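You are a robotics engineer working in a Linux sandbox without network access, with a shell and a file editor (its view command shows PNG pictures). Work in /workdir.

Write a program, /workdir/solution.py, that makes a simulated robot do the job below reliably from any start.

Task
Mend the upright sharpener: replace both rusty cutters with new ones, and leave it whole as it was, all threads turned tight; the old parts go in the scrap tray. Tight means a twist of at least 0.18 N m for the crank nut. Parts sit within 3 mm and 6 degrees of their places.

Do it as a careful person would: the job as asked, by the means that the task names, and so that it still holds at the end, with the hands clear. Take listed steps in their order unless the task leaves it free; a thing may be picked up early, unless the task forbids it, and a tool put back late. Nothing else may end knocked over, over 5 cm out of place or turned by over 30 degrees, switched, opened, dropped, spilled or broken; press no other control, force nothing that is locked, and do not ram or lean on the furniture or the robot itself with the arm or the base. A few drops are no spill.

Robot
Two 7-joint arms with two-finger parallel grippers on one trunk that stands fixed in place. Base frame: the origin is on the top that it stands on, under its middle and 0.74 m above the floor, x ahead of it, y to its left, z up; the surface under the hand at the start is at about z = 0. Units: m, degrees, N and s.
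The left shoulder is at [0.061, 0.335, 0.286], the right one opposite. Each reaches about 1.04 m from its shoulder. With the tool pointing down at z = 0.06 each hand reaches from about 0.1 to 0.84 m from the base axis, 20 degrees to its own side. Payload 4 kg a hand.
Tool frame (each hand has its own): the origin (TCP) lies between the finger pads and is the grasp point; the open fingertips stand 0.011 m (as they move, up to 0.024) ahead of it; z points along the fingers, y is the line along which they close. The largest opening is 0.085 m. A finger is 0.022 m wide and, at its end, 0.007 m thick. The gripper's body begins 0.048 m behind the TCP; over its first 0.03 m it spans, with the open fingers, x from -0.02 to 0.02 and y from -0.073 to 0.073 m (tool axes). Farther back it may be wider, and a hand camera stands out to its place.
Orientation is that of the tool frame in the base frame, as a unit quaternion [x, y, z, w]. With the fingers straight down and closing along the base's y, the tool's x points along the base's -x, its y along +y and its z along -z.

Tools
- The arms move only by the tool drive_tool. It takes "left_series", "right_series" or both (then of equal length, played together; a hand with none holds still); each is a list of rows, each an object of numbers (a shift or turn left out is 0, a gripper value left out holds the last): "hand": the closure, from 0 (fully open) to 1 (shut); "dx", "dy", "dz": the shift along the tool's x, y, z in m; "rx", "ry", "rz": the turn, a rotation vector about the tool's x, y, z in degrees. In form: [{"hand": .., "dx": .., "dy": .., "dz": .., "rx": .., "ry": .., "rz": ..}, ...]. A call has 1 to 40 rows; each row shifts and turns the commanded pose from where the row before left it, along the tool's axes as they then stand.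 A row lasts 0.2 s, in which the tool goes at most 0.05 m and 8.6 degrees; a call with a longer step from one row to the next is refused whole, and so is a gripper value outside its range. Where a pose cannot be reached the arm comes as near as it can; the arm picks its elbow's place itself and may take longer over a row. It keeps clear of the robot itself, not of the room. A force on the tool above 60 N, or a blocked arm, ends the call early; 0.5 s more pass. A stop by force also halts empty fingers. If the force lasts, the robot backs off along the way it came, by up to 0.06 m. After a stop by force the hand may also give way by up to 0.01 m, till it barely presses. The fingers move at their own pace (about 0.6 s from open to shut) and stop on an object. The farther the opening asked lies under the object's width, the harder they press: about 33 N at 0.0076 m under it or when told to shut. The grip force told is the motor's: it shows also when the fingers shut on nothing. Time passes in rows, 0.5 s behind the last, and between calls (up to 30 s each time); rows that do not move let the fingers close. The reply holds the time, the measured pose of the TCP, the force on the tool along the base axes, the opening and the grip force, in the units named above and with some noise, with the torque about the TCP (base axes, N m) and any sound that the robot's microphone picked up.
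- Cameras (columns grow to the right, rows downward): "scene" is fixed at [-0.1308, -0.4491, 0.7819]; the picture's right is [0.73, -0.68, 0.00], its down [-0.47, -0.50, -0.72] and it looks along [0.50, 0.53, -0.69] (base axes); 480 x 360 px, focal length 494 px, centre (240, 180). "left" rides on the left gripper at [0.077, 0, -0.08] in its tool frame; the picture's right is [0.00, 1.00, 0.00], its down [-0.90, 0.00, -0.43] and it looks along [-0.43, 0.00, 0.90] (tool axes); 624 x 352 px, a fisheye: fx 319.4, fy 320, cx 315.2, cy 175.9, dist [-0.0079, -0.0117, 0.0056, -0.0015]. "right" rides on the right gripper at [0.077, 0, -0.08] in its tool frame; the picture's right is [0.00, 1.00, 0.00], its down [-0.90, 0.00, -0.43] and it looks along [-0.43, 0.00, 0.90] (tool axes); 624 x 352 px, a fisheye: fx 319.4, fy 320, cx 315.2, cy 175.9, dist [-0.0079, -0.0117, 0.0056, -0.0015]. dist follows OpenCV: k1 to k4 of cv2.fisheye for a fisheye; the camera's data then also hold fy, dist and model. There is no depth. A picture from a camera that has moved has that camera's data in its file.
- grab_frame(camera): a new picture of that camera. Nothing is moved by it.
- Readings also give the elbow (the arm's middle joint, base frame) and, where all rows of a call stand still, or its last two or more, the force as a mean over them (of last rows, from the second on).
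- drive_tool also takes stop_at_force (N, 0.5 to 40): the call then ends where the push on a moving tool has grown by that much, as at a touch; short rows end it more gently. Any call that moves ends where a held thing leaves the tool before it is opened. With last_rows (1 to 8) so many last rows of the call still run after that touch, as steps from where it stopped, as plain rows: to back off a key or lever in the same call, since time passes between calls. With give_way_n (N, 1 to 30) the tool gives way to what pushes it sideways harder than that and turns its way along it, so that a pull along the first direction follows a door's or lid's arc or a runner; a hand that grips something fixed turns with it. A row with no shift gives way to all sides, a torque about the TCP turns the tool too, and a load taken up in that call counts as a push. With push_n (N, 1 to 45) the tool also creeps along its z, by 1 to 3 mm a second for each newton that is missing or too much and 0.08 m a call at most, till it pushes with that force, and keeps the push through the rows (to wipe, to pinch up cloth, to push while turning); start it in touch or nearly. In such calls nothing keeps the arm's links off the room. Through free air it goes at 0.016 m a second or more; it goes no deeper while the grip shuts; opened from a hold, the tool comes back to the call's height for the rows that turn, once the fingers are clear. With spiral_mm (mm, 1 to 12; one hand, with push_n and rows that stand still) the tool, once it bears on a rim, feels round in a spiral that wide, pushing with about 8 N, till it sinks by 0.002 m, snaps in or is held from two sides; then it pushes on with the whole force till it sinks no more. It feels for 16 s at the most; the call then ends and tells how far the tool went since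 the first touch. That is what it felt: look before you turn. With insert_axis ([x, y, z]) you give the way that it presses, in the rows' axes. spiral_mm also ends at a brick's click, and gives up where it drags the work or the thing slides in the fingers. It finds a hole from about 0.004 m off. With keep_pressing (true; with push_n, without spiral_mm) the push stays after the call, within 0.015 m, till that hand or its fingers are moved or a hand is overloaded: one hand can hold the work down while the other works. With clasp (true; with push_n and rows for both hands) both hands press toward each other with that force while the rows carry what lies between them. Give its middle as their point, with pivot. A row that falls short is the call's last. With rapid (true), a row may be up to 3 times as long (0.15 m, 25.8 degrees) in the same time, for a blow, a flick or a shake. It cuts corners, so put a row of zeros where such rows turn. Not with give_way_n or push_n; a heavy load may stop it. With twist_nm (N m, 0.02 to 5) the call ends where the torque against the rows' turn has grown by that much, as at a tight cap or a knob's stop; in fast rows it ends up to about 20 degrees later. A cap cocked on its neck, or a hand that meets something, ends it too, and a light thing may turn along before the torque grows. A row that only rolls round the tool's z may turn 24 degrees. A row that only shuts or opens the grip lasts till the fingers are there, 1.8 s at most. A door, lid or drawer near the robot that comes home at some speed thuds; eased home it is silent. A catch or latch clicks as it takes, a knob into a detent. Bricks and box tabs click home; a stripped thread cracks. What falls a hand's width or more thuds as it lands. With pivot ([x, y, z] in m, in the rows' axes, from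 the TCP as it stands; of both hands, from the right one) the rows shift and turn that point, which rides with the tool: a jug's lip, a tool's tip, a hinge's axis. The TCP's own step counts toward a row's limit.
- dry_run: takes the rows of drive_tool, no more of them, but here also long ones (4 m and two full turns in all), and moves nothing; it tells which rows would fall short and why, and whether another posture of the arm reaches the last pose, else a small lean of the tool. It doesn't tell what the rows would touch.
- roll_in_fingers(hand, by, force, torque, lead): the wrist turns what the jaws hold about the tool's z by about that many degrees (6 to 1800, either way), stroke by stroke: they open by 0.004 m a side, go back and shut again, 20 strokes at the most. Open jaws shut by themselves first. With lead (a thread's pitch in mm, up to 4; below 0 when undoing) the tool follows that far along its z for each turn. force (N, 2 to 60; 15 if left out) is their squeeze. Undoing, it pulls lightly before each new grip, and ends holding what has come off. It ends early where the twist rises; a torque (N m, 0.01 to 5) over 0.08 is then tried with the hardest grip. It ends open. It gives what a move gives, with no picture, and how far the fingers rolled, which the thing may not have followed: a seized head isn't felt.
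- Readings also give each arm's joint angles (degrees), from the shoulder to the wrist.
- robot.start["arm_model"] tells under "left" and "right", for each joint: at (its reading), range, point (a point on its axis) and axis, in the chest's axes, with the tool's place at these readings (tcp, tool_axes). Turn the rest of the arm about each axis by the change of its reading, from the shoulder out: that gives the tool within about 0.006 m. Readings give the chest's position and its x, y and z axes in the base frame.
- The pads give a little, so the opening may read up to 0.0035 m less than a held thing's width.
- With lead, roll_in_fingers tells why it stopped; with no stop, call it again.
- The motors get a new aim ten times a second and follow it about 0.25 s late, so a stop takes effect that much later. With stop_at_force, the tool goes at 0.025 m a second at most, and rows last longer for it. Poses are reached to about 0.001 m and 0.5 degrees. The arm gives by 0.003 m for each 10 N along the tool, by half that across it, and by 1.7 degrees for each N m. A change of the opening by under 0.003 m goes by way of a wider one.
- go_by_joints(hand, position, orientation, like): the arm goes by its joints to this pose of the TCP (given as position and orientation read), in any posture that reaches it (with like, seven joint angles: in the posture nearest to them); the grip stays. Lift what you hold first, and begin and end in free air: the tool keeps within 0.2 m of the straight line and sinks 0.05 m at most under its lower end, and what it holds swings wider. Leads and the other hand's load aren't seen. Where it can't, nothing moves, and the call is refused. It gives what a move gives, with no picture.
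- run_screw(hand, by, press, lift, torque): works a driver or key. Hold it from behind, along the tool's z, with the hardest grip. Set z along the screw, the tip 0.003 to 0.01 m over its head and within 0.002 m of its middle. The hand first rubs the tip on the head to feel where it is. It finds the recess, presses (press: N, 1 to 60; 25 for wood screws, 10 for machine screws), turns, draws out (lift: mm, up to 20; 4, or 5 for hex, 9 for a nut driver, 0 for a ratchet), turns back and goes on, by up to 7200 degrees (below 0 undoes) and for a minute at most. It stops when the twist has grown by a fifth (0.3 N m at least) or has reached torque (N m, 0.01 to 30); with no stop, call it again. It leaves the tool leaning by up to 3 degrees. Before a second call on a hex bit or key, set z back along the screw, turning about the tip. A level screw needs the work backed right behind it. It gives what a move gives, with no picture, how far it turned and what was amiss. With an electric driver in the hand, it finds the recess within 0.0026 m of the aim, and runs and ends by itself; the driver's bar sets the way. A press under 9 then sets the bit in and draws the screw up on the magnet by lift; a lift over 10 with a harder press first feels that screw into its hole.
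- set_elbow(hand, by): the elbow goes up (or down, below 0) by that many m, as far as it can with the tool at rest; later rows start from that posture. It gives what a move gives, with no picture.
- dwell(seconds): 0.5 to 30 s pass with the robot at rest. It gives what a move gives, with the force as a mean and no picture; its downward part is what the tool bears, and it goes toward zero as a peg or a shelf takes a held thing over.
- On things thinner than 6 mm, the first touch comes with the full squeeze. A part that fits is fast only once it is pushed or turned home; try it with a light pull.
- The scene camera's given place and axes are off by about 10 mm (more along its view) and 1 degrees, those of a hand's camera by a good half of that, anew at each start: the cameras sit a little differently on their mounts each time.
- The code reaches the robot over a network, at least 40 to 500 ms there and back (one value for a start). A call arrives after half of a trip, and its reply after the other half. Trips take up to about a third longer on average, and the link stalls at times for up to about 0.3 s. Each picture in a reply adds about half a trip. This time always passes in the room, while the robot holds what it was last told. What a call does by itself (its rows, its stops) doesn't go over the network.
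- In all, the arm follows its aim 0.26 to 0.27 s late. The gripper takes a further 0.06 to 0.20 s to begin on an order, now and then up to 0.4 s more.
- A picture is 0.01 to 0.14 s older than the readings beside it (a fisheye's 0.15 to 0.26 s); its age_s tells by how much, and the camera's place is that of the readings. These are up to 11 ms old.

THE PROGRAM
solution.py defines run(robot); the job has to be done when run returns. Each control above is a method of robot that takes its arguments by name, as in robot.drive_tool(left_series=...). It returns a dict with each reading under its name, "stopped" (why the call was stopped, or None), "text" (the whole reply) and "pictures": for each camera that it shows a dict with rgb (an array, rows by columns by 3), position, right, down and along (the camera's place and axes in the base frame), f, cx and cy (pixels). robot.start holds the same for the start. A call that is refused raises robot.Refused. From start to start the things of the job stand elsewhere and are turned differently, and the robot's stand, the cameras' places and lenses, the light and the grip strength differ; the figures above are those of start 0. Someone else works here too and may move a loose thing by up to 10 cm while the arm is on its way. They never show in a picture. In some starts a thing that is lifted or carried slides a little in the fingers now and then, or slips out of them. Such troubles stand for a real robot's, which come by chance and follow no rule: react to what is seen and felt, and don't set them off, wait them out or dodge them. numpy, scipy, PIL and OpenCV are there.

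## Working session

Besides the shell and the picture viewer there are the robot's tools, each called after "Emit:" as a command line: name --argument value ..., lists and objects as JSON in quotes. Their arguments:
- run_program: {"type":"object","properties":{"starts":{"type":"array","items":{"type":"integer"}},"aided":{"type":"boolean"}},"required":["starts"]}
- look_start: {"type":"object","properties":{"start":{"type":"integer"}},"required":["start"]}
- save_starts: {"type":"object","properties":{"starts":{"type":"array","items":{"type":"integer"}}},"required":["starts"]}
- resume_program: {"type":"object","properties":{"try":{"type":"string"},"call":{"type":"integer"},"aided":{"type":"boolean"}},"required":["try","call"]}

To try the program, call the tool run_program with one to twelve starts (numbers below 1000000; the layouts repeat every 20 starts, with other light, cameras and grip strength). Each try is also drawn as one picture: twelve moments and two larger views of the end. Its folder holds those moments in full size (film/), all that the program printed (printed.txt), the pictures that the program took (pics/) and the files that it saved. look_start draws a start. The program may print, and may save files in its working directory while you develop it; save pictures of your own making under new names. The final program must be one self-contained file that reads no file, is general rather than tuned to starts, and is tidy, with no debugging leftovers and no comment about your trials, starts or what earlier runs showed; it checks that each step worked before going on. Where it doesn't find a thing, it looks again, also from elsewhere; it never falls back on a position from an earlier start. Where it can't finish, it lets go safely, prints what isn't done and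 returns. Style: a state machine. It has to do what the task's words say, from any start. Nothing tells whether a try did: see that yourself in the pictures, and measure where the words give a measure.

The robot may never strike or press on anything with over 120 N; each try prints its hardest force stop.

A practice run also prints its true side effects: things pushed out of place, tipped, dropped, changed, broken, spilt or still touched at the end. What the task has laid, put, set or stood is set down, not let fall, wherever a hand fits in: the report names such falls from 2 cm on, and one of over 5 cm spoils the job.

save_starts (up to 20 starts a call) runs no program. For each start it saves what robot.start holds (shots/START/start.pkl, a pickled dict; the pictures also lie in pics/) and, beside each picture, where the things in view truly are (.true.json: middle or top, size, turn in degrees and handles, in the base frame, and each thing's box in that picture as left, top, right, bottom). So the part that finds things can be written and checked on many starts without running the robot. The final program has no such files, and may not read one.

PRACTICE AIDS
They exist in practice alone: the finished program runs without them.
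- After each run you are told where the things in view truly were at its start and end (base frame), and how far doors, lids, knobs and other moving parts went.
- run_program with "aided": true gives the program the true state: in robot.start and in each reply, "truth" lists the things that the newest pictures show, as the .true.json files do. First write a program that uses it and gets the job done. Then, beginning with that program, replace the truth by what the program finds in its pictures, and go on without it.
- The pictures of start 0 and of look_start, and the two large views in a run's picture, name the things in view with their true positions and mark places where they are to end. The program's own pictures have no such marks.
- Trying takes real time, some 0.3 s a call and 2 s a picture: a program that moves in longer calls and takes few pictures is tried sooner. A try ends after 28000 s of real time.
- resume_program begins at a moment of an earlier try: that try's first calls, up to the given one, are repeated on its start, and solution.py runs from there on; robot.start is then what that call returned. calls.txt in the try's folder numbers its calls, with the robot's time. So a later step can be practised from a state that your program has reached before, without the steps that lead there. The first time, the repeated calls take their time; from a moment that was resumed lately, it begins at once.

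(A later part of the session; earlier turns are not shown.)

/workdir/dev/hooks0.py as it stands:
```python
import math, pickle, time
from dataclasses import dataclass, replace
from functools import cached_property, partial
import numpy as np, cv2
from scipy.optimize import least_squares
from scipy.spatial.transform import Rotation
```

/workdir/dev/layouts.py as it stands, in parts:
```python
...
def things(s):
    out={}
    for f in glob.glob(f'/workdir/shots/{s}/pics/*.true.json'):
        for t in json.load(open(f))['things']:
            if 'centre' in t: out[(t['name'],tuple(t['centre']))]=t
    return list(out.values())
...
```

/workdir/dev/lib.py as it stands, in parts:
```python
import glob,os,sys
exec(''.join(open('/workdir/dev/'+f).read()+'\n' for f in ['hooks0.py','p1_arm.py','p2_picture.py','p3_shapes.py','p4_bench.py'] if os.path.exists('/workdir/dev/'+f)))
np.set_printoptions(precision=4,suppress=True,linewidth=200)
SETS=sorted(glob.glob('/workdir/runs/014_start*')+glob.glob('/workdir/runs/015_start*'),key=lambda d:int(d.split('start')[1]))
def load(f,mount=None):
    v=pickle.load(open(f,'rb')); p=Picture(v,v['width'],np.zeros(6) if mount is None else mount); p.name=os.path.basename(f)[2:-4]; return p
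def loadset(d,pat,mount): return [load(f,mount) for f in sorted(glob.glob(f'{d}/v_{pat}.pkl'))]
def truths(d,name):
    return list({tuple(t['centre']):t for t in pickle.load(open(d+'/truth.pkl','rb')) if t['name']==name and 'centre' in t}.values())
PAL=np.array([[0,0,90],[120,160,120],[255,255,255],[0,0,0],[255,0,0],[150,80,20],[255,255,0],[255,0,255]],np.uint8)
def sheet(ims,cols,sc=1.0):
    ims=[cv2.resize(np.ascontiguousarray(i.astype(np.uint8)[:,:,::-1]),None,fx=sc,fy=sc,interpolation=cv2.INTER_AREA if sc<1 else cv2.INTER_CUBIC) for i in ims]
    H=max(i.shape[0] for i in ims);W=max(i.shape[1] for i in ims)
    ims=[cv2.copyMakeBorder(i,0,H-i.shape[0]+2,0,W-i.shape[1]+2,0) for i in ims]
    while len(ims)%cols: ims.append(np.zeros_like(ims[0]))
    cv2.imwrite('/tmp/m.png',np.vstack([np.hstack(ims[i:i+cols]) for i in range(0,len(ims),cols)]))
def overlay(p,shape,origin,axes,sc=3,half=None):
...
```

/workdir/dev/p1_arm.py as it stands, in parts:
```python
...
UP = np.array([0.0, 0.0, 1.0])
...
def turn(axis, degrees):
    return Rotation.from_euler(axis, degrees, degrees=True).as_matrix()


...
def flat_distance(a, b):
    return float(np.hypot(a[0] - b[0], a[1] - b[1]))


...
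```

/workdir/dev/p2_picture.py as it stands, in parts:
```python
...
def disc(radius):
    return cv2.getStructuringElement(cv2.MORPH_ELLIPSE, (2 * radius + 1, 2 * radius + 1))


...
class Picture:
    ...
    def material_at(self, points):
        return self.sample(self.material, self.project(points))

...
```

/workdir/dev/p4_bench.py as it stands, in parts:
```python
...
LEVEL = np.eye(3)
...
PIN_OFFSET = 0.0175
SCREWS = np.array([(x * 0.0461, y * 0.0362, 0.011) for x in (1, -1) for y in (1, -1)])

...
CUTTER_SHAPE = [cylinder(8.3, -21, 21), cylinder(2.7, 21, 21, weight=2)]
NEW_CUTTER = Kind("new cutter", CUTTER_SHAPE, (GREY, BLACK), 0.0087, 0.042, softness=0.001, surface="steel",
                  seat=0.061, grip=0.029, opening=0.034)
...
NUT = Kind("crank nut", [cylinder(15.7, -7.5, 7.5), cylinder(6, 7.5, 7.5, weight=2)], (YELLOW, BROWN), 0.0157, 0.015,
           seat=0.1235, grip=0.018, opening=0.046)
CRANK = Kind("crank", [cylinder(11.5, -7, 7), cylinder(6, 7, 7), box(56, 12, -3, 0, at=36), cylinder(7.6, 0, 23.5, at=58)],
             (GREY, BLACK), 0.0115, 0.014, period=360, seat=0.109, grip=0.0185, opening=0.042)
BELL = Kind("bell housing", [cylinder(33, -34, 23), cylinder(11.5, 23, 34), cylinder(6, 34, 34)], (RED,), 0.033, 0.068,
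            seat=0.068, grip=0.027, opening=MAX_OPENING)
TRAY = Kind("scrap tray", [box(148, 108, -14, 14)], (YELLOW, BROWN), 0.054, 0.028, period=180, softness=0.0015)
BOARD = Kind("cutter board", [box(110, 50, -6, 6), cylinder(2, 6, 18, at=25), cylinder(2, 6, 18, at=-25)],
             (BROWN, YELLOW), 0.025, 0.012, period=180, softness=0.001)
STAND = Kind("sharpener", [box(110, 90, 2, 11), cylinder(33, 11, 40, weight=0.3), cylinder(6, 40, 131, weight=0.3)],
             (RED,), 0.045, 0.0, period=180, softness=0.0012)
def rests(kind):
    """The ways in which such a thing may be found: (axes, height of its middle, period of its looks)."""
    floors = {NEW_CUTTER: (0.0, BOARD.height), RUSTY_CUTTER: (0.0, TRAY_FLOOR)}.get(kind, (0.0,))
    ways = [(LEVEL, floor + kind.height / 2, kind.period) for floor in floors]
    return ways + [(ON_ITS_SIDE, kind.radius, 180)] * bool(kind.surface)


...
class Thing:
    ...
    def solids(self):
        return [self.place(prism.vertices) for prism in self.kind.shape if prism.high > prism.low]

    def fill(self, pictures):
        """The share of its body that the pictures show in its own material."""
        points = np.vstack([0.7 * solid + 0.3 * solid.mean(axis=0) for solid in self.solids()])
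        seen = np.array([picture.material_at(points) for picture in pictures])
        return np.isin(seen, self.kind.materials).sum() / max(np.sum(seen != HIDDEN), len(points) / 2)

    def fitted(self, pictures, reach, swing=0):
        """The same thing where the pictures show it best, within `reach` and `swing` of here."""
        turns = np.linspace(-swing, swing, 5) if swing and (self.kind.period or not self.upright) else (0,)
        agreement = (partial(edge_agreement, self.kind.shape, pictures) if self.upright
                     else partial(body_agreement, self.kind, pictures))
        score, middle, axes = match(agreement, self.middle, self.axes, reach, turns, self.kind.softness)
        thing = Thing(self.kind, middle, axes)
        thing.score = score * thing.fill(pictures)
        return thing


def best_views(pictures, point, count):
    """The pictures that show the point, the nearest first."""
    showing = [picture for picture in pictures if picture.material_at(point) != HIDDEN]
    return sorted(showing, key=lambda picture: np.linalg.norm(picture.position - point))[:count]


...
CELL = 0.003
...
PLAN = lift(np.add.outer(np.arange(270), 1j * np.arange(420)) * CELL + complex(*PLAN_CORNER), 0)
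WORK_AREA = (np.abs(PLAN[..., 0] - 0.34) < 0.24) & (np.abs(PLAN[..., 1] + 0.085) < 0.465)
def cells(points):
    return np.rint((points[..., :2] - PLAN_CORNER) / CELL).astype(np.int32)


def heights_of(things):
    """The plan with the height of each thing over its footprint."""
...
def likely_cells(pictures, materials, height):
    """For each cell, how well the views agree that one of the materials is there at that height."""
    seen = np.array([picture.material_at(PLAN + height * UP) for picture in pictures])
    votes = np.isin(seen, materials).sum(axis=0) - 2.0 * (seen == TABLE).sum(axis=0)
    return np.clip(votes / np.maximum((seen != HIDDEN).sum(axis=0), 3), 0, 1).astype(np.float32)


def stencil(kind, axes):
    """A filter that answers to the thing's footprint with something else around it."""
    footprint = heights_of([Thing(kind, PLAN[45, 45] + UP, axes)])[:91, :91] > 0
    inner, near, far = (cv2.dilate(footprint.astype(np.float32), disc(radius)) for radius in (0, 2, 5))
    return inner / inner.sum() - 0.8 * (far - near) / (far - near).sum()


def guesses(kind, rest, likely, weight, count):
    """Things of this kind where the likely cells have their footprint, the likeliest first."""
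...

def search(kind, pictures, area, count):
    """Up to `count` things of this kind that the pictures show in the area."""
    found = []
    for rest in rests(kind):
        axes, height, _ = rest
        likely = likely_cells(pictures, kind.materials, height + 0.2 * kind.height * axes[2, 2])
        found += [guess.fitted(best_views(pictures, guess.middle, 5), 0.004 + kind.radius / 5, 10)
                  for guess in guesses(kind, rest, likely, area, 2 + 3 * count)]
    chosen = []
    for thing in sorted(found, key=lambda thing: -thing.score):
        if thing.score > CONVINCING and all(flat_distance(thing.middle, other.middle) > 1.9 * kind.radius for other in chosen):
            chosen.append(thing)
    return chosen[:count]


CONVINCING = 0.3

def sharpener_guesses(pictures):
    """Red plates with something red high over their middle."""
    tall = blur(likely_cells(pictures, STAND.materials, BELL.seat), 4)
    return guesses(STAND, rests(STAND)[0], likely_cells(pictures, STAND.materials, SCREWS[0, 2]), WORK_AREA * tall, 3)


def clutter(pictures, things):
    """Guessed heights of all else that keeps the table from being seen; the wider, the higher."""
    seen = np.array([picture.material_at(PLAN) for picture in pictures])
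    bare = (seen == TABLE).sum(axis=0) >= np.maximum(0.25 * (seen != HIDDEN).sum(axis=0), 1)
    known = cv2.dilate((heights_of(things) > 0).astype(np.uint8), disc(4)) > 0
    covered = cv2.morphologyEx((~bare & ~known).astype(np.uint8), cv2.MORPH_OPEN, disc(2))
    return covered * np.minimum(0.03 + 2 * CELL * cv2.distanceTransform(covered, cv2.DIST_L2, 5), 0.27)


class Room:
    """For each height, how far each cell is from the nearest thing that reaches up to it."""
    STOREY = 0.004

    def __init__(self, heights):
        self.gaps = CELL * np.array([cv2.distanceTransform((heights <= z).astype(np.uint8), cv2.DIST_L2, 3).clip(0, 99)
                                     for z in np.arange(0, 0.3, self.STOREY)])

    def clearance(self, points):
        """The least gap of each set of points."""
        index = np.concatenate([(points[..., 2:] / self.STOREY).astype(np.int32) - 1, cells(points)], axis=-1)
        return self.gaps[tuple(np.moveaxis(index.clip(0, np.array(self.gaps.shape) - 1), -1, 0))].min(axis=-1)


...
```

```bash
cd /workdir/dev
cat > /tmp/t2.py <<'E'
exec(open('/workdir/dev/lib.py').read())
M=pickle.load(open('mounts.pkl','rb'))
ims=[];CONVINCING=0.1
for d in SETS:
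    m=M[d][0]; S=loadset(d,'s*',m); C=loadset(d,'c*',m); P=S+C
    st=Thing(STAND,M[d][1],turn('z',-90)); things=[st]+[Thing(k,st.middle+k.seat*UP,st.axes) for k in (BELL,CRANK,NUT)]
    t0=time.time(); print(d[-7:],end=' ')
    for kind,n in ((TRAY,1),(BOARD,1),(NEW_CUTTER,2)):
        area=WORK_AREA&(heights_of([t for t in things if t.kind in (STAND,TRAY)])==0)
        F=search(kind,P,area,n+1); T=truths(d,kind.name)
        print(kind.name[:9],[('%.2f'%f.score,'%.1f'%(1000*min([flat_distance(f.middle,t['centre']) for t in T] or [9])),'U%.0f'%(f.middle[2]*1000) if f.upright else 'L') for f in F],end=' ')
        things+=F[:n]
    t1=time.time(); H=np.maximum(clutter(P,things),heights_of(things)); R=Room(H); print('%.1f %.1f'%(t1-t0,time.time()-t1))
    im=cv2.applyColorMap((np.sqrt(H/0.27)*255).astype(np.uint8),cv2.COLORMAP_VIRIDIS)[::-1,::-1,::-1]; ims.append(im)
sheet(ims,3,1.1)
E
python3 /tmp/t2.py | tr -d "'"
```

```text
_start0 scrap tra [(0.72, 1.8, U14)] cutter bo [(0.54, 0.4, U6), (0.12, 286.5, U6)] new cutte [(0.61, 0.7, U21), (0.55, 0.3, U21), (0.29, 307.4, L)] 5.3 0.2
_start1 scrap tra [(0.71, 1.6, U14)] cutter bo [(0.54, 1.7, U6), (0.12, 525.5, U6)] new cutte [(0.56, 1.0, U21), (0.52, 0.9, L), (0.29, 202.0, L)] 5.1 0.2
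_start6 scrap tra [(0.67, 1.0, U14)] cutter bo [(0.56, 0.9, U6), (0.14, 513.9, U6)] new cutte [(0.58, 1.1, U21), (0.37, 1.3, U21), (0.28, 316.9, L)] 5.9 0.2
_start8 scrap tra [(0.67, 1.1, U14)] cutter bo [(0.53, 0.7, U6), (0.14, 488.2, U6)] new cutte [(0.55, 0.9, U21), (0.54, 0.3, U21), (0.31, 135.1, L)] 5.5 0.2
_start9 scrap tra [(0.73, 0.9, U14)] cutter bo [(0.50, 0.3, U6), (0.17, 474.2, U6)] new cutte [(0.64, 0.2, U21), (0.56, 1.6, L), (0.30, 368.1, L)] 5.3 0.2
start10 scrap tra [(0.70, 1.4, U14)] cutter bo [(0.54, 1.4, U6)] new cutte [(0.58, 0.7, U21), (0.50, 0.5, U21), (0.28, 509.9, L)] 5.3 0.2
start11 scrap tra [(0.70, 1.0, U14)] cutter bo [(0.53, 0.7, U6), (0.16, 489.2, U6)] new cutte [(0.53, 1.2, U21), (0.50, 1.1, U21), (0.32, 223.1, L)] 5.1 0.2
start12 scrap tra [(0.67, 1.2, U14)] cutter bo [(0.56, 1.4, U6)] new cutte [(0.52, 0.6, U21), (0.29, 0.7, U21), (0.27, 229.9, L)] 5.1 0.2
start14 scrap tra [(0.74, 1.1, U14)] cutter bo [(0.55, 1.1, U6), (0.12, 490.7, U6)] new cutte [(0.62, 0.7, U21), (0.41, 2.9, L), (0.28, 139.0, L)] 5.1 0.2
start15 scrap tra [(0.70, 1.3, U14)] cutter bo [(0.47, 0.3, U6), (0.12, 525.9, U6)] new cutte [(0.56, 0.4, U21), (0.27, 146.3, L), (0.26, 201.0, L)] 5.3 0.2
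start17 scrap tra [(0.67, 1.4, U14)] cutter bo [(0.51, 1.2, U6), (0.13, 178.8, U6)] new cutte [(0.53, 1.6, U21), (0.46, 4.5, L), (0.28, 204.9, L)] 5.2 0.2
start19 scrap tra [(0.69, 0.8, U14)] cutter bo [(0.57, 0.1, U6), (0.11, 489.9, U6)] new cutte [(0.60, 0.8, U21), (0.60, 0.5, U21), (0.30, 145.2, L)] 5.1 0.2
```

View /tmp/m.png

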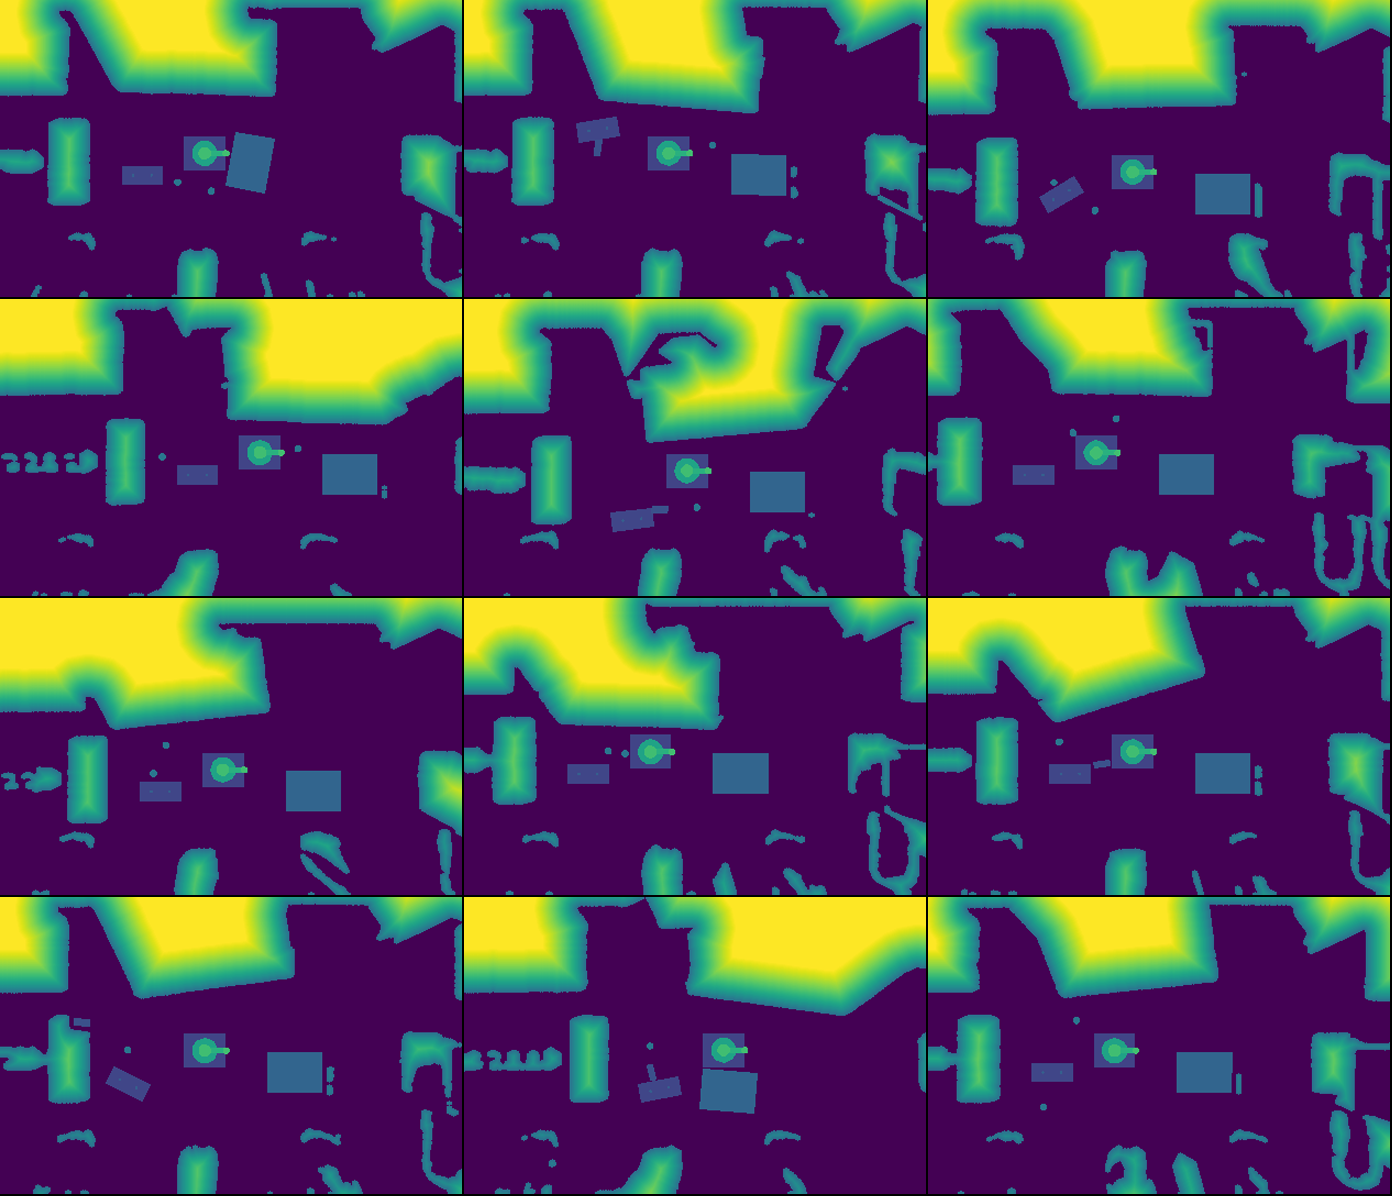

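```bash
cd /workdir/dev
cat > /tmp/t3.py <<'E'
exec(open('/workdir/dev/lib.py').read())
M=pickle.load(open('mounts.pkl','rb'))
ims=[]
for s in (15,12,6):
    d=[d for d in SETS if d.endswith('start%d'%s)][0]
    m=M[d][0]; P=loadset(d,'s*',m)+loadset(d,'c*',m)
    for t in truths(d,'new cutter'):
        c=np.array(t['centre']); V=best_views(P,c,5); f=Thing(NEW_CUTTER,c,LEVEL).fitted(V,0.004)
        lk=likely_cells(P,NEW_CUTTER.materials,c[2]+0.008); a=cv2.filter2D(lk,-1,stencil(NEW_CUTTER,LEVEL)); i,k=cells(c)
        print(s,c,'score %.2f fill %.2f'%(f.score,f.fill(V)),'ans %.2f'%a[i-1:i+2,k-1:k+2].max(),[v.name for v in V])
        if f.score<0.45 or c[2]>0.03:
            for v in V:
                o=overlay(v,CUTTER_SHAPE,c,LEVEL,3,36); ims.append(o)
            for v in V:
                rgb=v.rgb; v.rgb=PAL[v.material].astype(np.float32); ims.append(overlay(v,CUTTER_SHAPE,c,LEVEL,3,36)); v.rgb=rgb
sheet(ims,5,0.9)
E
python3 /tmp/t3.py | tr -d "'"
```

```text
15 [0.257 0.182 0.033] score 0.43 fill 0.82 ans 0.55 [c4, s4, s5, c2, s3]
15 [0.331 0.19  0.021] score 0.56 fill 1.00 ans 0.97 [c0, c2, s4, s3, s5]
12 [0.325 0.099 0.021] score 0.29 fill 0.72 ans 0.70 [c1, c0, c2, c4, c3]
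12 [0.332 0.145 0.021] score 0.52 fill 1.00 ans 0.98 [c0, c2, c4, c3, s4]
6 [0.251 0.194 0.021] score 0.37 fill 0.72 ans 0.68 [c0, s4, s5, c2, s3]
6 [0.175 0.082 0.021] score 0.58 fill 0.87 ans 0.82 [c1, c4, c2, c3, s5]
```

View /tmp/m.png

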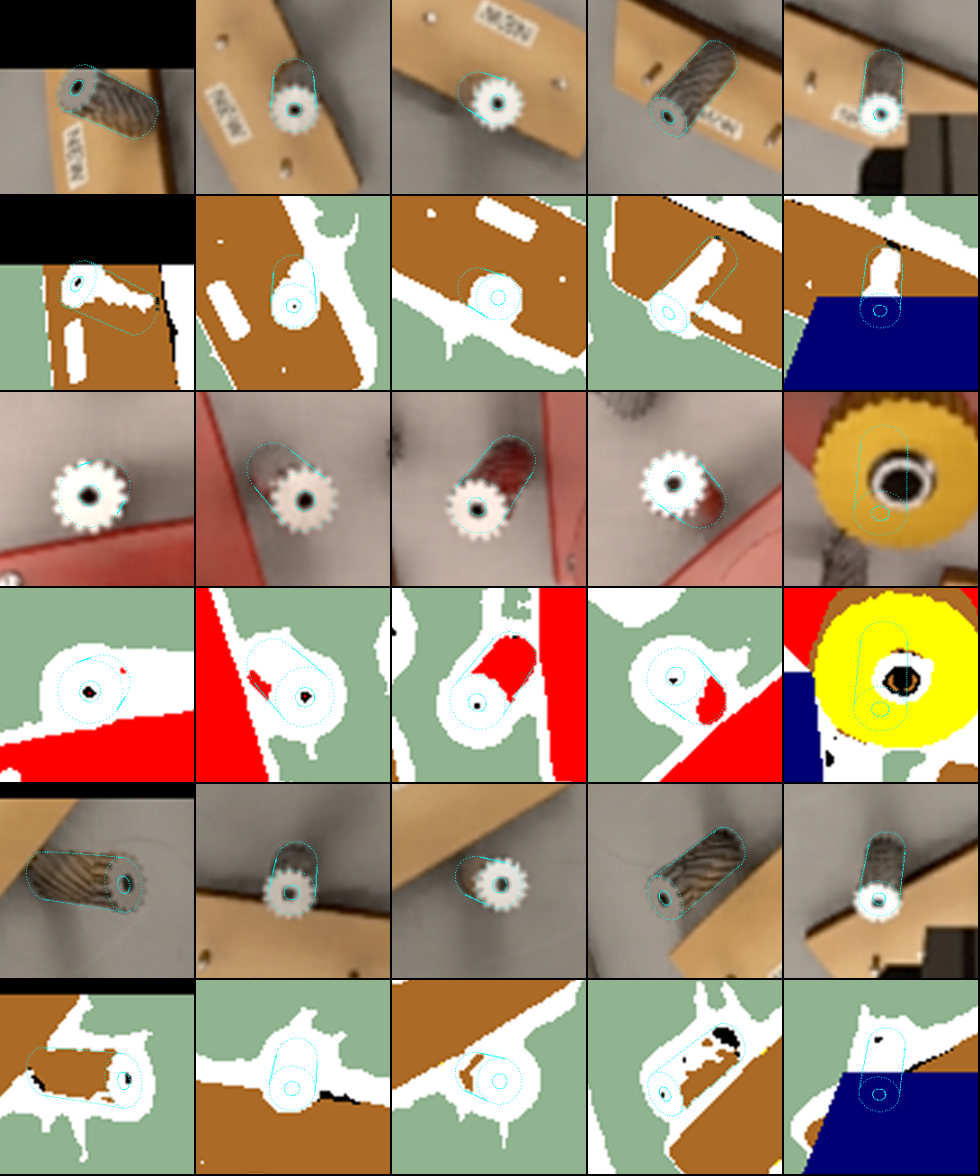

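```bash
cd /workdir/dev
python3 - <<'E'
s=open('p4_bench.py').read()
s=s.replace('''        """The share of its body that the pictures show in its own material."""
        points = np.vstack([0.7 * solid + 0.3 * solid.mean(axis=0) for solid in self.solids()])
''','''        """The share of its top that the pictures show in its own material; steel sides mirror other colours."""
        tops = [solid[len(solid) // 2:] for solid in self.solids()]
        points = np.vstack([0.7 * top + 0.3 * top.mean(axis=0) for top in tops])
''')
s=s.replace('''        thing.score = score * thing.fill(pictures)
        return thing
''','''        thing.score = score * thing.fill(pictures) if self.upright else score
        return thing

    def hides(self, point, eye):
        point, eye = (np.array([point, eye]) - self.middle) @ self.axes
        return any(prism.hides(point[None], eye)[0] for prism in self.kind.shape)
''')
s=s.replace('''def best_views(pictures, point, count):
    """The pictures that show the point, the nearest first."""
    showing = [picture for picture in pictures if picture.material_at(point) != HIDDEN]
    return sorted(showing, key=lambda picture: np.linalg.norm(picture.position - point))[:count]
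''','''def best_views(pictures, point, others):
    """The five nearest pictures in which none of the other things hides the point."""
    showing = [picture for picture in pictures if picture.material_at(point) != HIDDEN
               and not any(thing.hides(point, picture.position) for thing in others if thing.kind is not TRAY)]
    return sorted(showing, key=lambda picture: np.linalg.norm(picture.position - point))[:5]
''')
a=s.index('def search('); b=s.index('def sharpener_guesses')
s=s[:a]+'''def covered_cells(pictures, things):
    """Where something other than these things keeps the table from being seen."""
    seen = np.array([picture.material_at(PLAN) for picture in pictures])
    bare = (seen == TABLE).sum(axis=0) >= np.maximum(0.25 * (seen != HIDDEN).sum(axis=0), 1)
    known = cv2.dilate((heights_of(things) > 0).astype(np.uint8), disc(4)) > 0
    return cv2.morphologyEx((~bare & ~known).astype(np.uint8), cv2.MORPH_OPEN, disc(2))


def clutter(pictures, things):
    """Guessed heights of all that is not one of these things: the wider, the higher."""
    covered = covered_cells(pictures, things)
    inside = CELL * cv2.distanceTransform(cv2.morphologyEx(covered, cv2.MORPH_CLOSE, disc(6)), cv2.DIST_L2, 5)
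    return covered * np.minimum(0.03 + 2 * inside, 0.27)


def search(kind, count, pictures, others):
    """Up to `count` things of this kind that the pictures show beside the other things."""
    too_wide = cv2.morphologyEx(covered_cells(pictures, others), cv2.MORPH_OPEN, disc(round(kind.radius / CELL) + 6))
    area = WORK_AREA & (too_wide == 0) & (heights_of([thing for thing in others if thing.kind is not TRAY]) < 0.03)
    found = []
    for rest in rests(kind):
        axes, height, _ = rest
        likely = likely_cells(pictures, kind.materials, height + 0.35 * kind.height * axes[2, 2])
        found += [guess.fitted(best_views(pictures, guess.middle, others), 0.004 + kind.radius / 5, 10)
                  for guess in guesses(kind, rest, likely, area, 2 + 3 * count)]
    chosen = []
    for thing in sorted(found, key=lambda thing: -thing.score):
        if thing.score > CONVINCING and all(flat_distance(thing.middle, other.middle) > 1.9 * kind.radius for other in chosen):
            chosen.append(thing)
    return chosen[:count]


'''+s[b:]
a=s.index('def clutter(pictures, things):\n    """Guessed heights of all else'); b=s.index('class Room')
s=s[:a]+s[b:]
s=s.replace('SCREWS = np','CONVINCING = 0.3    # the score from which a fit is believed\nSCREWS = np')
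open('p4_bench.py','w').write(s)
s=open('/tmp/t2.py').read()
s=s.replace("search(kind,P,area,n+1)","search(kind,n+1,P,things)")
open('/tmp/t2.py','w').write(s)
E
python3 /tmp/t2.py | tr -d "'"
```

```text
_start0 scrap tra [(0.72, 1.8, U14)] cutter bo [(0.55, 0.4, U6), (0.23, 288.4, U6)] new cutte [(0.62, 0.7, U21), (0.61, 0.3, U21), (0.22, 318.6, L)] 5.3 0.2
_start1 scrap tra [(0.71, 1.6, U14)] cutter bo [(0.54, 1.7, U6), (0.20, 409.8, U6)] new cutte [(0.56, 1.0, U21), (0.52, 0.9, L), (0.27, 18.0, L)] 5.7 0.2
_start6 scrap tra [(0.67, 1.0, U14)] cutter bo [(0.56, 0.9, U6), (0.20, 392.3, U6)] new cutte [(0.67, 1.1, U21), (0.52, 1.3, U21), (0.31, 318.4, L)] 5.6 0.2
_start8 scrap tra [(0.67, 1.1, U14)] cutter bo [(0.55, 0.7, U6), (0.21, 369.5, U6)] new cutte [(0.57, 0.9, U21), (0.54, 0.3, U21), (0.25, 187.8, L)] 5.7 0.2
_start9 scrap tra [(0.73, 0.9, U14)] cutter bo [(0.46, 0.3, U6), (0.27, 354.7, U6)] new cutte [(0.65, 0.2, U21), (0.56, 1.6, L), (0.26, 455.8, L)] 5.1 0.2
start10 scrap tra [(0.70, 1.4, U14)] cutter bo [(0.55, 1.4, U6), (0.20, 369.9, U6)] new cutte [(0.58, 0.7, U21), (0.58, 0.5, U21), (0.25, 601.6, L)] 5.7 0.2
start11 scrap tra [(0.70, 1.0, U14)] cutter bo [(0.55, 0.7, U6), (0.27, 367.7, U6)] new cutte [(0.54, 1.2, U21), (0.50, 1.1, U21), (0.25, 214.9, L)] 5.5 0.3
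start12 scrap tra [(0.67, 1.2, U14)] cutter bo [(0.57, 1.4, U6), (0.22, 369.5, U6)] new cutte [(0.52, 0.9, U21), (0.52, 0.6, U21), (0.25, 623.9, L)] 5.7 0.3
start14 scrap tra [(0.74, 1.1, U14)] cutter bo [(0.57, 1.1, U6), (0.20, 368.5, U6)] new cutte [(0.62, 2.3, L), (0.62, 0.7, U21), (0.25, 295.9, L)] 5.7 0.2
start15 scrap tra [(0.70, 1.3, U14)] cutter bo [(0.47, 0.3, U6), (0.19, 408.4, U6)] new cutte [(0.56, 0.4, U21), (0.52, 0.2, U33), (0.27, 427.2, L)] 5.6 0.2
start17 scrap tra [(0.66, 1.3, U14)] cutter bo [(0.51, 1.2, U6), (0.26, 179.9, U6)] new cutte [(0.53, 1.6, U21), (0.46, 4.5, L), (0.25, 264.2, L)] 5.7 0.2
start19 scrap tra [(0.69, 0.8, U14)] cutter bo [(0.57, 0.1, U6), (0.19, 369.7, U6)] new cutte [(0.60, 0.8, U21), (0.60, 0.5, U21), (0.21, 539.2, L)] 5.8 0.2
```

```bash
cd /workdir/dev; cat e7.py e8.py; ls ../runs; cut -c1-220 ../runs/00[89]*/printed.txt | tail -70
```

```text
def run(robot):
    A=Arm(robot,'right')
    A.hand(H(0.032)); A.move([0.33,-0.0025,0.19])
    A.move([0.227,-0.038,0.19],ori(-90)); A.move([0.227,-0.038,0.05]); A.hand(1); A.move([0.227,-0.038,0.19])
    A.move([0.33,-0.0375,0.19],ori(-180)); A.move([0.332,-0.0395,0.19],ori(-270)); A.move([0.332,-0.0395,0.13])
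    A.move([0.332,-0.0395,0.085],step=0.005,stop_at_force=3); tr(A.last,'new cutter')
    A.drive([{}]*2,push_n=8,spiral_mm=5); A.sync(); tr(A.last,'new cutter')
    A.move([A.p[0],A.p[1],0.085],step=0.005,stop_at_force=5); tr(A.last,'new cutter')
    A.hand(H(0.032)); A.move(A.p+[0,0,0.11]); A.move([0.38,-0.15,0.2],ori(-135))
    A.move([0.4215,-0.28,0.2],ori(0),hand=0); A.move([0.4215,-0.28,0.061]); A.hand(1); A.move([0.4215,-0.28,0.21])
    A.move([0.332,-0.0215,0.21]); A.move([0.332,-0.0215,0.16],stop_at_force=4,step=0.02);  A.move([0.332,-0.0215,0.09],stop_at_force=4,step=0.005); tr(A.last,'bell housing','new cutter')
    if A.pos[2]>0.097:
        A.drive([{}]*2,push_n=8,spiral_mm=5); A.sync(); tr(A.last,'bell housing')
        A.move([A.p[0],A.p[1],0.09],step=0.005,stop_at_force=5); tr(A.last,'bell housing')
    A.hand(0); A.move(A.p+[0,0,0.09]);  tr(A.last,'bell housing')
    A.move([0.42,-0.1103,0.18],ori(-90),hand=H(0.036)); A.move([0.42,-0.1103,0.0253]); A.hand(1); A.move([0.42,-0.1103,0.17])
    A.move([0.3315,-0.0215,0.17]); A.move([0.3315,-0.0215,0.12],stop_at_force=4,step=0.005); tr(A.last,'crank')
    if A.pos[2]>0.129:
        A.drive([{}]*2,push_n=8,spiral_mm=5); A.sync(); tr(A.last,'crank')
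        A.move([A.p[0],A.p[1],0.12],step=0.005,stop_at_force=5); tr(A.last,'crank')
    A.hand(H(0.04)); A.move(A.p+[0,0,0.05]); tr(A.last,'crank')
    A.move([0.401,0.089,0.18],ori(0),hand=H(0.046)); A.move([0.401,0.089,0.0255]); A.hand(1); A.move([0.401,0.089,0.17])
    A.move([0.331,-0.021,0.17]); A.move([0.331,-0.021,0.14],stop_at_force=4,step=0.003); tr(A.last,'crank nut')
    A.drive([{}]*2,push_n=8,spiral_mm=4); A.sync(); tr(A.last,'crank nut')
def run(robot):
    A=Arm(robot,'right')
    p=A.look('x'); tr(p,'crank nut','crank')
    n=truth(p,'crank nut')[0]['centre']
    A.move([n[0],n[1],0.18],ori(0),hand=H(0.046)); A.move([n[0],n[1],0.05]); A.move([n[0],n[1],0.0255],step=0.01); A.hand(1); A.move([n[0],n[1],0.17]);tr(A.last,'crank nut'); assert A.width>0.02
    A.move([0.331,-0.021,0.17]); A.move([0.331,-0.021,0.14],stop_at_force=4,step=0.003); tr(A.last,'crank nut')
    A.drive([{}]*2,push_n=8,spiral_mm=4); A.sync(); tr(A.last,'crank nut')
    A.look('on')
    lead=0.00175*20/360
    A.drive([{'rz':20}]*10,push_n=4,twist_nm=0.12); tr(A.last,'crank nut','crank'); A.sync()
    A.drive([{'hand':H(0.042)}]+[{'rz':-20}]*10)
    for i in range(16):
        A.drive([{'hand':H(0.02)}])
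        A.drive([{'rz':20,'dz':lead}]*10,twist_nm=0.12); tr(A.last,'crank nut','crank')
        if A.last['stopped']: break
        A.drive([{'hand':H(0.042)}]+[{'rz':-20}]*10)
    A.drive([{}]*4)
    for t in (0.1,0.2,0.3):
        A.drive([{'rz':1.5}]*25,twist_nm=t); tr(A.last,'crank nut','crank')
        A.drive([{}]*4)
    A.hand(H(0.045)); A.sync(); A.move(A.p+[0,0,0.04]); tr(A.last,'crank nut','crank','bell housing'); A.look('end')
002_start0
003_start0
004_start0
005_start0
006_start0
007_start0
008_start0
009_start0
010_start0
011_start1
011_start14
011_start2
011_start9
012_start1
012_start14
012_start2
012_start9
013_start9
014_start1
014_start6
014_start9
015_start0
015_start10
015_start11
015_start12
015_start14
015_start15
015_start17
015_start19
015_start8
016_start12
016_start8
[412.1] 11r  [0.3334, -0.0167, 0.155] ypr [-0.3 -0.3  0. ] F [0.8, 0.6, -0.5] T [0.02, -0.01, 0.01] w 0.0414 0.1  
[413.7] 1r  [0.3332, -0.0166, 0.1551] ypr [-0.5 -0.5 -0.1] F [0.5, -0.5, -0.3] T [0.0, -0.01, 0.0] w 0.0194 0.1  
[416.9] 10r [0.12] [0.3326, -0.0167, 0.1542] ypr [159.5   0.2  -0.3] F [-0.4, -0.4, -0.6] T [0.0, 0.0, -0.01] w 0.0194 0.2  
   T: [('crank', [0.331, -0.048, 0.116], -88.0, 5, [0.097, 0.135]), ('crank nut', [0.441, 0.045, 0.008], -82.0, 0, [0.0, 0.015])]
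[420.7] 11r  [0.3335, -0.0167, 0.1559] ypr [-0.3 -0.5  0.5] F [0.1, 0.1, 0.2] T [0.04, -0.05, -0.01] w 0.0415 0.1  
[422.2] 1r  [0.3324, -0.0165, 0.1547] ypr [-0.3 -0.2  0. ] F [-0.6, 0.3, -0.7] T [-0.02, 0.01, -0.01] w 0.0194 0.1  
[425.4] 10r [0.12] [0.3321, -0.0166, 0.1544] ypr [ 1.592e+02 -1.000e-01 -3.000e-01] F [-1.3, -1.1, 4.5] T [-0.05, 0.0, -0.01] w 0.0194 0.5  
   T: [('crank', [0.331, -0.048, 0.116], -88.0, 5, [0.097, 0.135]), ('crank nut', [0.441, 0.045, 0.008], -82.0, 0, [0.0, 0.015])]
[429.0] 11r  [0.3335, -0.0168, 0.1537] ypr [-0.3 -0.1  0.3] F [0.0, -0.2, -1.3] T [-0.03, 0.03, -0.03] w 0.0417 0.0  
[430.5] 1r  [0.3325, -0.0168, 0.1533] ypr [-0.3 -0.3  0.1] F [-0.5, 0.2, -0.3] T [-0.05, -0.02, 0.02] w 0.0195 0.1  
[433.9] 10r [0.12] [0.332, -0.0169, 0.1528] ypr [159.5   0.2  -0.3] F [1.5, -0.3, -0.5] T [-0.01, -0.01, 0.03] w 0.0195 0.0  
   T: [('crank', [0.331, -0.048, 0.116], -88.0, 5, [0.097, 0.135]), ('crank nut', [0.441, 0.045, 0.008], -82.0, 0, [0.0, 0.015])]
[437.6] 11r  [0.3334, -0.0173, 0.1522] ypr [-0.3 -0.2 -0.1] F [-0.4, -0.2, -1.1] T [0.0, 0.03, -0.02] w 0.0415 0.0  
[439.1] 1r  [0.3333, -0.0165, 0.1523] ypr [-0.3 -0.2  0. ] F [-0.6, -0.4, 0.5] T [0.02, -0.01, -0.03] w 0.0195 0.1  
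[442.4] 10r [0.12] [0.3329, -0.0165, 0.1518] ypr [159.5   0.2  -0.3] F [-0.1, -1.6, 0.9] T [-0.05, 0.05, -0.02] w 0.0195 1.6  
   T: [('crank', [0.331, -0.048, 0.116], -88.0, 5, [0.097, 0.135]), ('crank nut', [0.441, 0.045, 0.008], -82.0, 0, [0.0, 0.015])]
[446.4] 11r  [0.3327, -0.0166, 0.1509] ypr [-0.2 -0.3  0.3] F [-0.1, -0.4, -0.6] T [-0.01, 0.03, -0.02] w 0.0414 0.0  
[447.7] 1r  [0.333, -0.0168, 0.1508] ypr [-0.3 -0.2  0.2] F [-0.3, 0.9, -0.2] T [-0.02, -0.01, -0.03] w 0.0194 0.1  
[450.9] 10r [0.12] [0.3317, -0.0162, 0.1506] ypr [ 1.594e+02  5.000e-01 -1.000e-01] F [-0.7, -1.0, 1.2] T [-0.05, 0.06, -0.02] w 0.02 1.0  
   T: [('crank', [0.331, -0.048, 0.116], -88.0, 5, [0.097, 0.135]), ('crank nut', [0.441, 0.045, 0.008], -82.0, 0, [0.0, 0.015])]
[454.5] 11r  [0.3335, -0.0167, 0.151] ypr [-0.2 -0.2  0.3] F [-0.1, 0.8, -0.9] T [0.01, -0.02, 0.04] w 0.0422 0.0  
[455.8] 1r  [0.3328, -0.0171, 0.1503] ypr [-0.3 -0.1  0.1] F [-0.8, 0.4, 0.5] T [-0.02, 0.0, 0.0] w 0.02 0.0  
[459.1] 10r [0.12] [0.3324, -0.0164, 0.1502] ypr [159.3   0.3  -0.3] F [0.9, -2.7, -0.3] T [0.15, 0.02, 0.0] w 0.02 0.9  
   T: [('crank', [0.331, -0.048, 0.116], -88.0, 5, [0.097, 0.135]), ('crank nut', [0.441, 0.045, 0.008], -82.0, 0, [0.0, 0.015])]
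[462.8] 11r  [0.3331, -0.0164, 0.1506] ypr [-0.5 -0.3  0.1] F [0.3, 0.2, 0.6] T [-0.02, 0.02, -0.02] w 0.0422 0.0  
[464.3] 1r  [0.3323, -0.016, 0.1499] ypr [-0.5 -0.3  0.1] F [0.0, 0.2, 1.0] T [0.05, 0.0, 0.02] w 0.02 0.1  
[467.6] 10r [0.12] [0.332, -0.0162, 0.1483] ypr [159.6   0.4  -0.2] F [-0.6, -0.1, 0.8] T [0.03, -0.04, -0.04] w 0.02 0.0  
   T: [('crank', [0.331, -0.048, 0.116], -88.0, 5, [0.097, 0.135]), ('crank nut', [0.441, 0.045, 0.008], -82.0, 0, [0.0, 0.015])]
[471.9] 11r  [0.3314, -0.0162, 0.1485] ypr [-0.3 -0.3  0. ] F [0.4, -0.4, -0.4] T [0.02, 0.0, 0.0] w 0.0416 0.0  
[474.2] 1r  [0.3314, -0.0162, 0.1485] ypr [-0.3 -0.3  0. ] F [0.0, -0.1, -0.6] T [-0.01, -0.01, -0.01] w 0.02 0.1  
[477.6] 10r [0.12] [0.3323, -0.0161, 0.1472] ypr [ 1.595e+02  1.000e-01 -0.000e+00] F [0.4, -0.3, 0.3] T [-0.06, 0.01, -0.02] w 0.02 0.1  
   T: [('crank', [0.331, -0.048, 0.116], -88.0, 5, [0.097, 0.135]), ('crank nut', [0.441, 0.045, 0.008], -82.0, 0, [0.0, 0.015])]
[481.9] 11r  [0.3315, -0.0165, 0.146] ypr [-0.3 -0.2  0. ] F [-0.3, 0.0, -0.6] T [-0.02, 0.02, 0.0] w 0.0419 0.2  
[484.4] 1r  [0.3321, -0.0171, 0.1474] ypr [-0.3 -0.2  0.1] F [-0.2, -0.2, 0.1] T [0.01, 0.02, 0.01] w 0.02 0.0  
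[487.8] 10r [0.12] [0.332, -0.0164, 0.1454] ypr [159.5   0.2  -0.3] F [-0.3, 0.8, 0.6] T [0.03, 0.02, 0.03] w 0.02 0.0  
   T: [('crank', [0.331, -0.048, 0.116], -88.0, 5, [0.097, 0.135]), ('crank nut', [0.441, 0.045, 0.008], -82.0, 0, [0.0, 0.015])]
[492.3] 11r  [0.3314, -0.0164, 0.1455] ypr [-0.5 -0.3 -0.1] F [0.4, 0.4, 0.5] T [-0.02, -0.02, -0.03] w 0.0419 0.1  
[494.8] 1r  [0.3312, -0.0162, 0.1455] ypr [-0.5 -0.3 -0.1] F [0.7, 0.4, -0.9] T [0.06, 0.01, -0.01] w 0.02 0.1  
[498.1] 10r [0.12] [0.3322, -0.0175, 0.1451] ypr [159.6   0.3  -0.2] F [0.9, -0.3, 0.3] T [-0.01, 0.04, 0.0] w 0.02 0.0  
   T: [('crank', [0.331, -0.048, 0.116], -88.0, 5, [0.097, 0.135]), ('crank nut', [0.441, 0.045, 0.008], -82.0, 0, [0.0, 0.015])]
[502.1] 11r  [0.3331, -0.0165, 0.1455] ypr [-0.2 -0.2  0. ] F [-0.4, 1.2, -1.3] T [-0.04, -0.02, 0.0] w 0.0419 0.1  
[503.4] 1r  [0.3326, -0.0165, 0.1452] ypr [-0.3 -0.2 -0.1] F [0.0, -0.1, -0.2] T [0.02, 0.04, -0.01] w 0.0204 0.0  
[506.7] 10r [0.12] [0.332, -0.0164, 0.1439] ypr [159.7   0.3  -0.2] F [0.2, -0.4, -0.5] T [-0.03, -0.02, -0.01] w 0.0204 0.1  
   T: [('crank', [0.331, -0.048, 0.116], -88.0, 5, [0.097, 0.135]), ('crank nut', [0.441, 0.045, 0.008], -82.0, 0, [0.0, 0.015])]
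[510.7] 11r  [0.3325, -0.0172, 0.144] ypr [-0.3 -0.5  0.1] F [0.6, -0.6, -1.5] T [0.0, 0.01, 0.0] w 0.042 0.0  
[512.3] 1r  [0.332, -0.0175, 0.1441] ypr [-0.3 -0.5  0. ] F [0.0, -0.1, 0.2] T [0.0, 0.04, -0.03] w 0.0197 0.0  
[515.5] 10r [0.12] [0.3322, -0.0164, 0.144] ypr [ 1.593e+02  1.000e-01 -4.000e-01] F [0.1, -1.2, 1.0] T [-0.02, -0.02, 0.03] w 0.0204 0.3  
   T: [('crank', [0.331, -0.048, 0.116], -88.0, 5, [0.097, 0.135]), ('crank nut', [0.441, 0.045, 0.008], -82.0, 0, [0.0, 0.015])]
[519.6] 11r  [0.3324, -0.0167, 0.1437] ypr [-0.3 -0.3  0.2] F [-0.3, 0.3, 0.1] T [0.01, 0.02, -0.02] w 0.0418 0.1  
[520.9] 1r  [0.3322, -0.0169, 0.1436] ypr [-0.3 -0.2  0.2] F [0.3, 0.1, 0.3] T [0.0, 0.02, -0.01] w 0.02 0.0  
[524.1] 10r [0.12] [0.3318, -0.016, 0.143] ypr [159.3   0.2  -0.4] F [1.3, 0.0, -0.4] T [-0.05, -0.01, 0.02] w 0.0204 0.6  
   T: [('crank', [0.33, -0.048, 0.116], -90.0, 5, [0.097, 0.135]), ('crank nut', [0.441, 0.045, 0.008], -82.0, 0, [0.0, 0.015])]
[527.8] 11r  [0.3328, -0.0172, 0.1423] ypr [-0.5 -0.2  0. ] F [0.4, 0.1, 0.0] T [-0.02, 0.04, -0.01] w 0.042 0.1  
[529.4] 1r  [0.3325, -0.0171, 0.142] ypr [-0.3 -0.3  0.1] F [0.6, 0.3, 0.3] T [0.02, -0.02, -0.02] w 0.02 0.0  
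[532.9] 10r [0.12] [0.3324, -0.0167, 0.1412] ypr [ 1.595e+02  1.000e-01 -0.000e+00] F [0.8, 0.8, -0.1] T [-0.01, 0.02, -0.02] w 0.02 0.0  
   T: [('crank', [0.314, -0.043, 0.116], -126.0, 4, [0.098, 0.135]), ('crank nut', [0.441, 0.045, 0.008], -82.0, 0, [0.0, 0.015])]
[537.2] 11r  [0.3325, -0.0176, 0.1412] ypr [-0.3 -0.3  0.1] F [-0.6, -0.4, -0.3] T [0.02, -0.06, 0.01] w 0.0421 0.1  
[539.0] 4r  [0.332, -0.0175, 0.1411] ypr [-0.5 -0.5  0. ] F [-0.1, 0.0, 0.6] T [0.03, 0.01, 0.03] w 0.0421 0.0  
[544.9] 25r [0.1] [0.3326, -0.0165, 0.1413] ypr [-37.8  -0.1  -0.1] F [0.2, 0.1, 0.2] T [-0.04, 0.0, 0.04] w 0.0421 0.0  
   T: [('crank', [0.314, -0.043, 0.116], -126.0, 4, [0.098, 0.135]), ('crank nut', [0.441, 0.045, 0.008], -82.0, 0, [0.0, 0.015])]
[546.6] 4r  [0.3326, -0.0165, 0.1413] ypr [-37.7  -0.1   0. ] F [1.0, -0.9, 0.1] T [-0.01, 0.04, 0.02] w 0.0421 0.1  
[552.5] 25r [0.2] [0.3329, -0.0167, 0.1415] ypr [-75.2  -0.3   0.2] F [-1.3, -0.3, 0.0] T [0.01, -0.05, 0.03] w 0.0421 0.1  
   T: [('crank', [0.314, -0.043, 0.116], -126.0, 4, [0.098, 0.135]), ('crank nut', [0.441, 0.045, 0.008], -82.0, 0, [0.0, 0.015])]
[554.3] 4r  [0.3328, -0.0168, 0.1414] ypr [-75.   -0.3   0.2] F [0.6, -0.4, -0.5] T [0.0, 0.0, 0.02] w 0.0421 0.0  
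[560.2] 25r [0.3] [0.3318, -0.0171, 0.1413] ypr [-1.128e+02 -1.000e-01  3.000e-01] F [-0.2, -1.0, 0.1] T [0.02, 0.0, 0.02] w 0.0421 0.1  
   T: [('crank', [0.314, -0.043, 0.116], -126.0, 4, [0.098, 0.135]), ('crank nut', [0.441, 0.045, 0.008], -82.0, 0, [0.0, 0.015])]
[561.9] 4r  [0.3316, -0.017, 0.1412] ypr [-1.128e+02 -1.000e-01  3.000e-01] F [0.1, 0.0, 0.6] T [-0.02, -0.02, 0.02] w 0.0421 0.1  
[563.5] 1r  [0.3316, -0.017, 0.1411] ypr [-1.128e+02 -1.000e-01  3.000e-01] F [-0.6, 0.2, -0.3] T [0.03, -0.01, 0.02] w 0.0455 0.1  
[564.7] 1r  [0.332, -0.0167, 0.1819] ypr [-112.8    0.2    0.4] F [0.3, 0.1, 0.3] T [-0.04, 0.04, 0.04] w 0.0455 0.1  
   T: [('bell housing', [0.33, -0.02, 0.068], -90.0, 0, [0.034, 0.102]), ('crank', [0.314, -0.043, 0.116], -126.0, 4, [0.098, 0.135]), ('crank nut', [0.441, 0.045, 0.008], -82.0, 0, [0.0, 0.015])]
```

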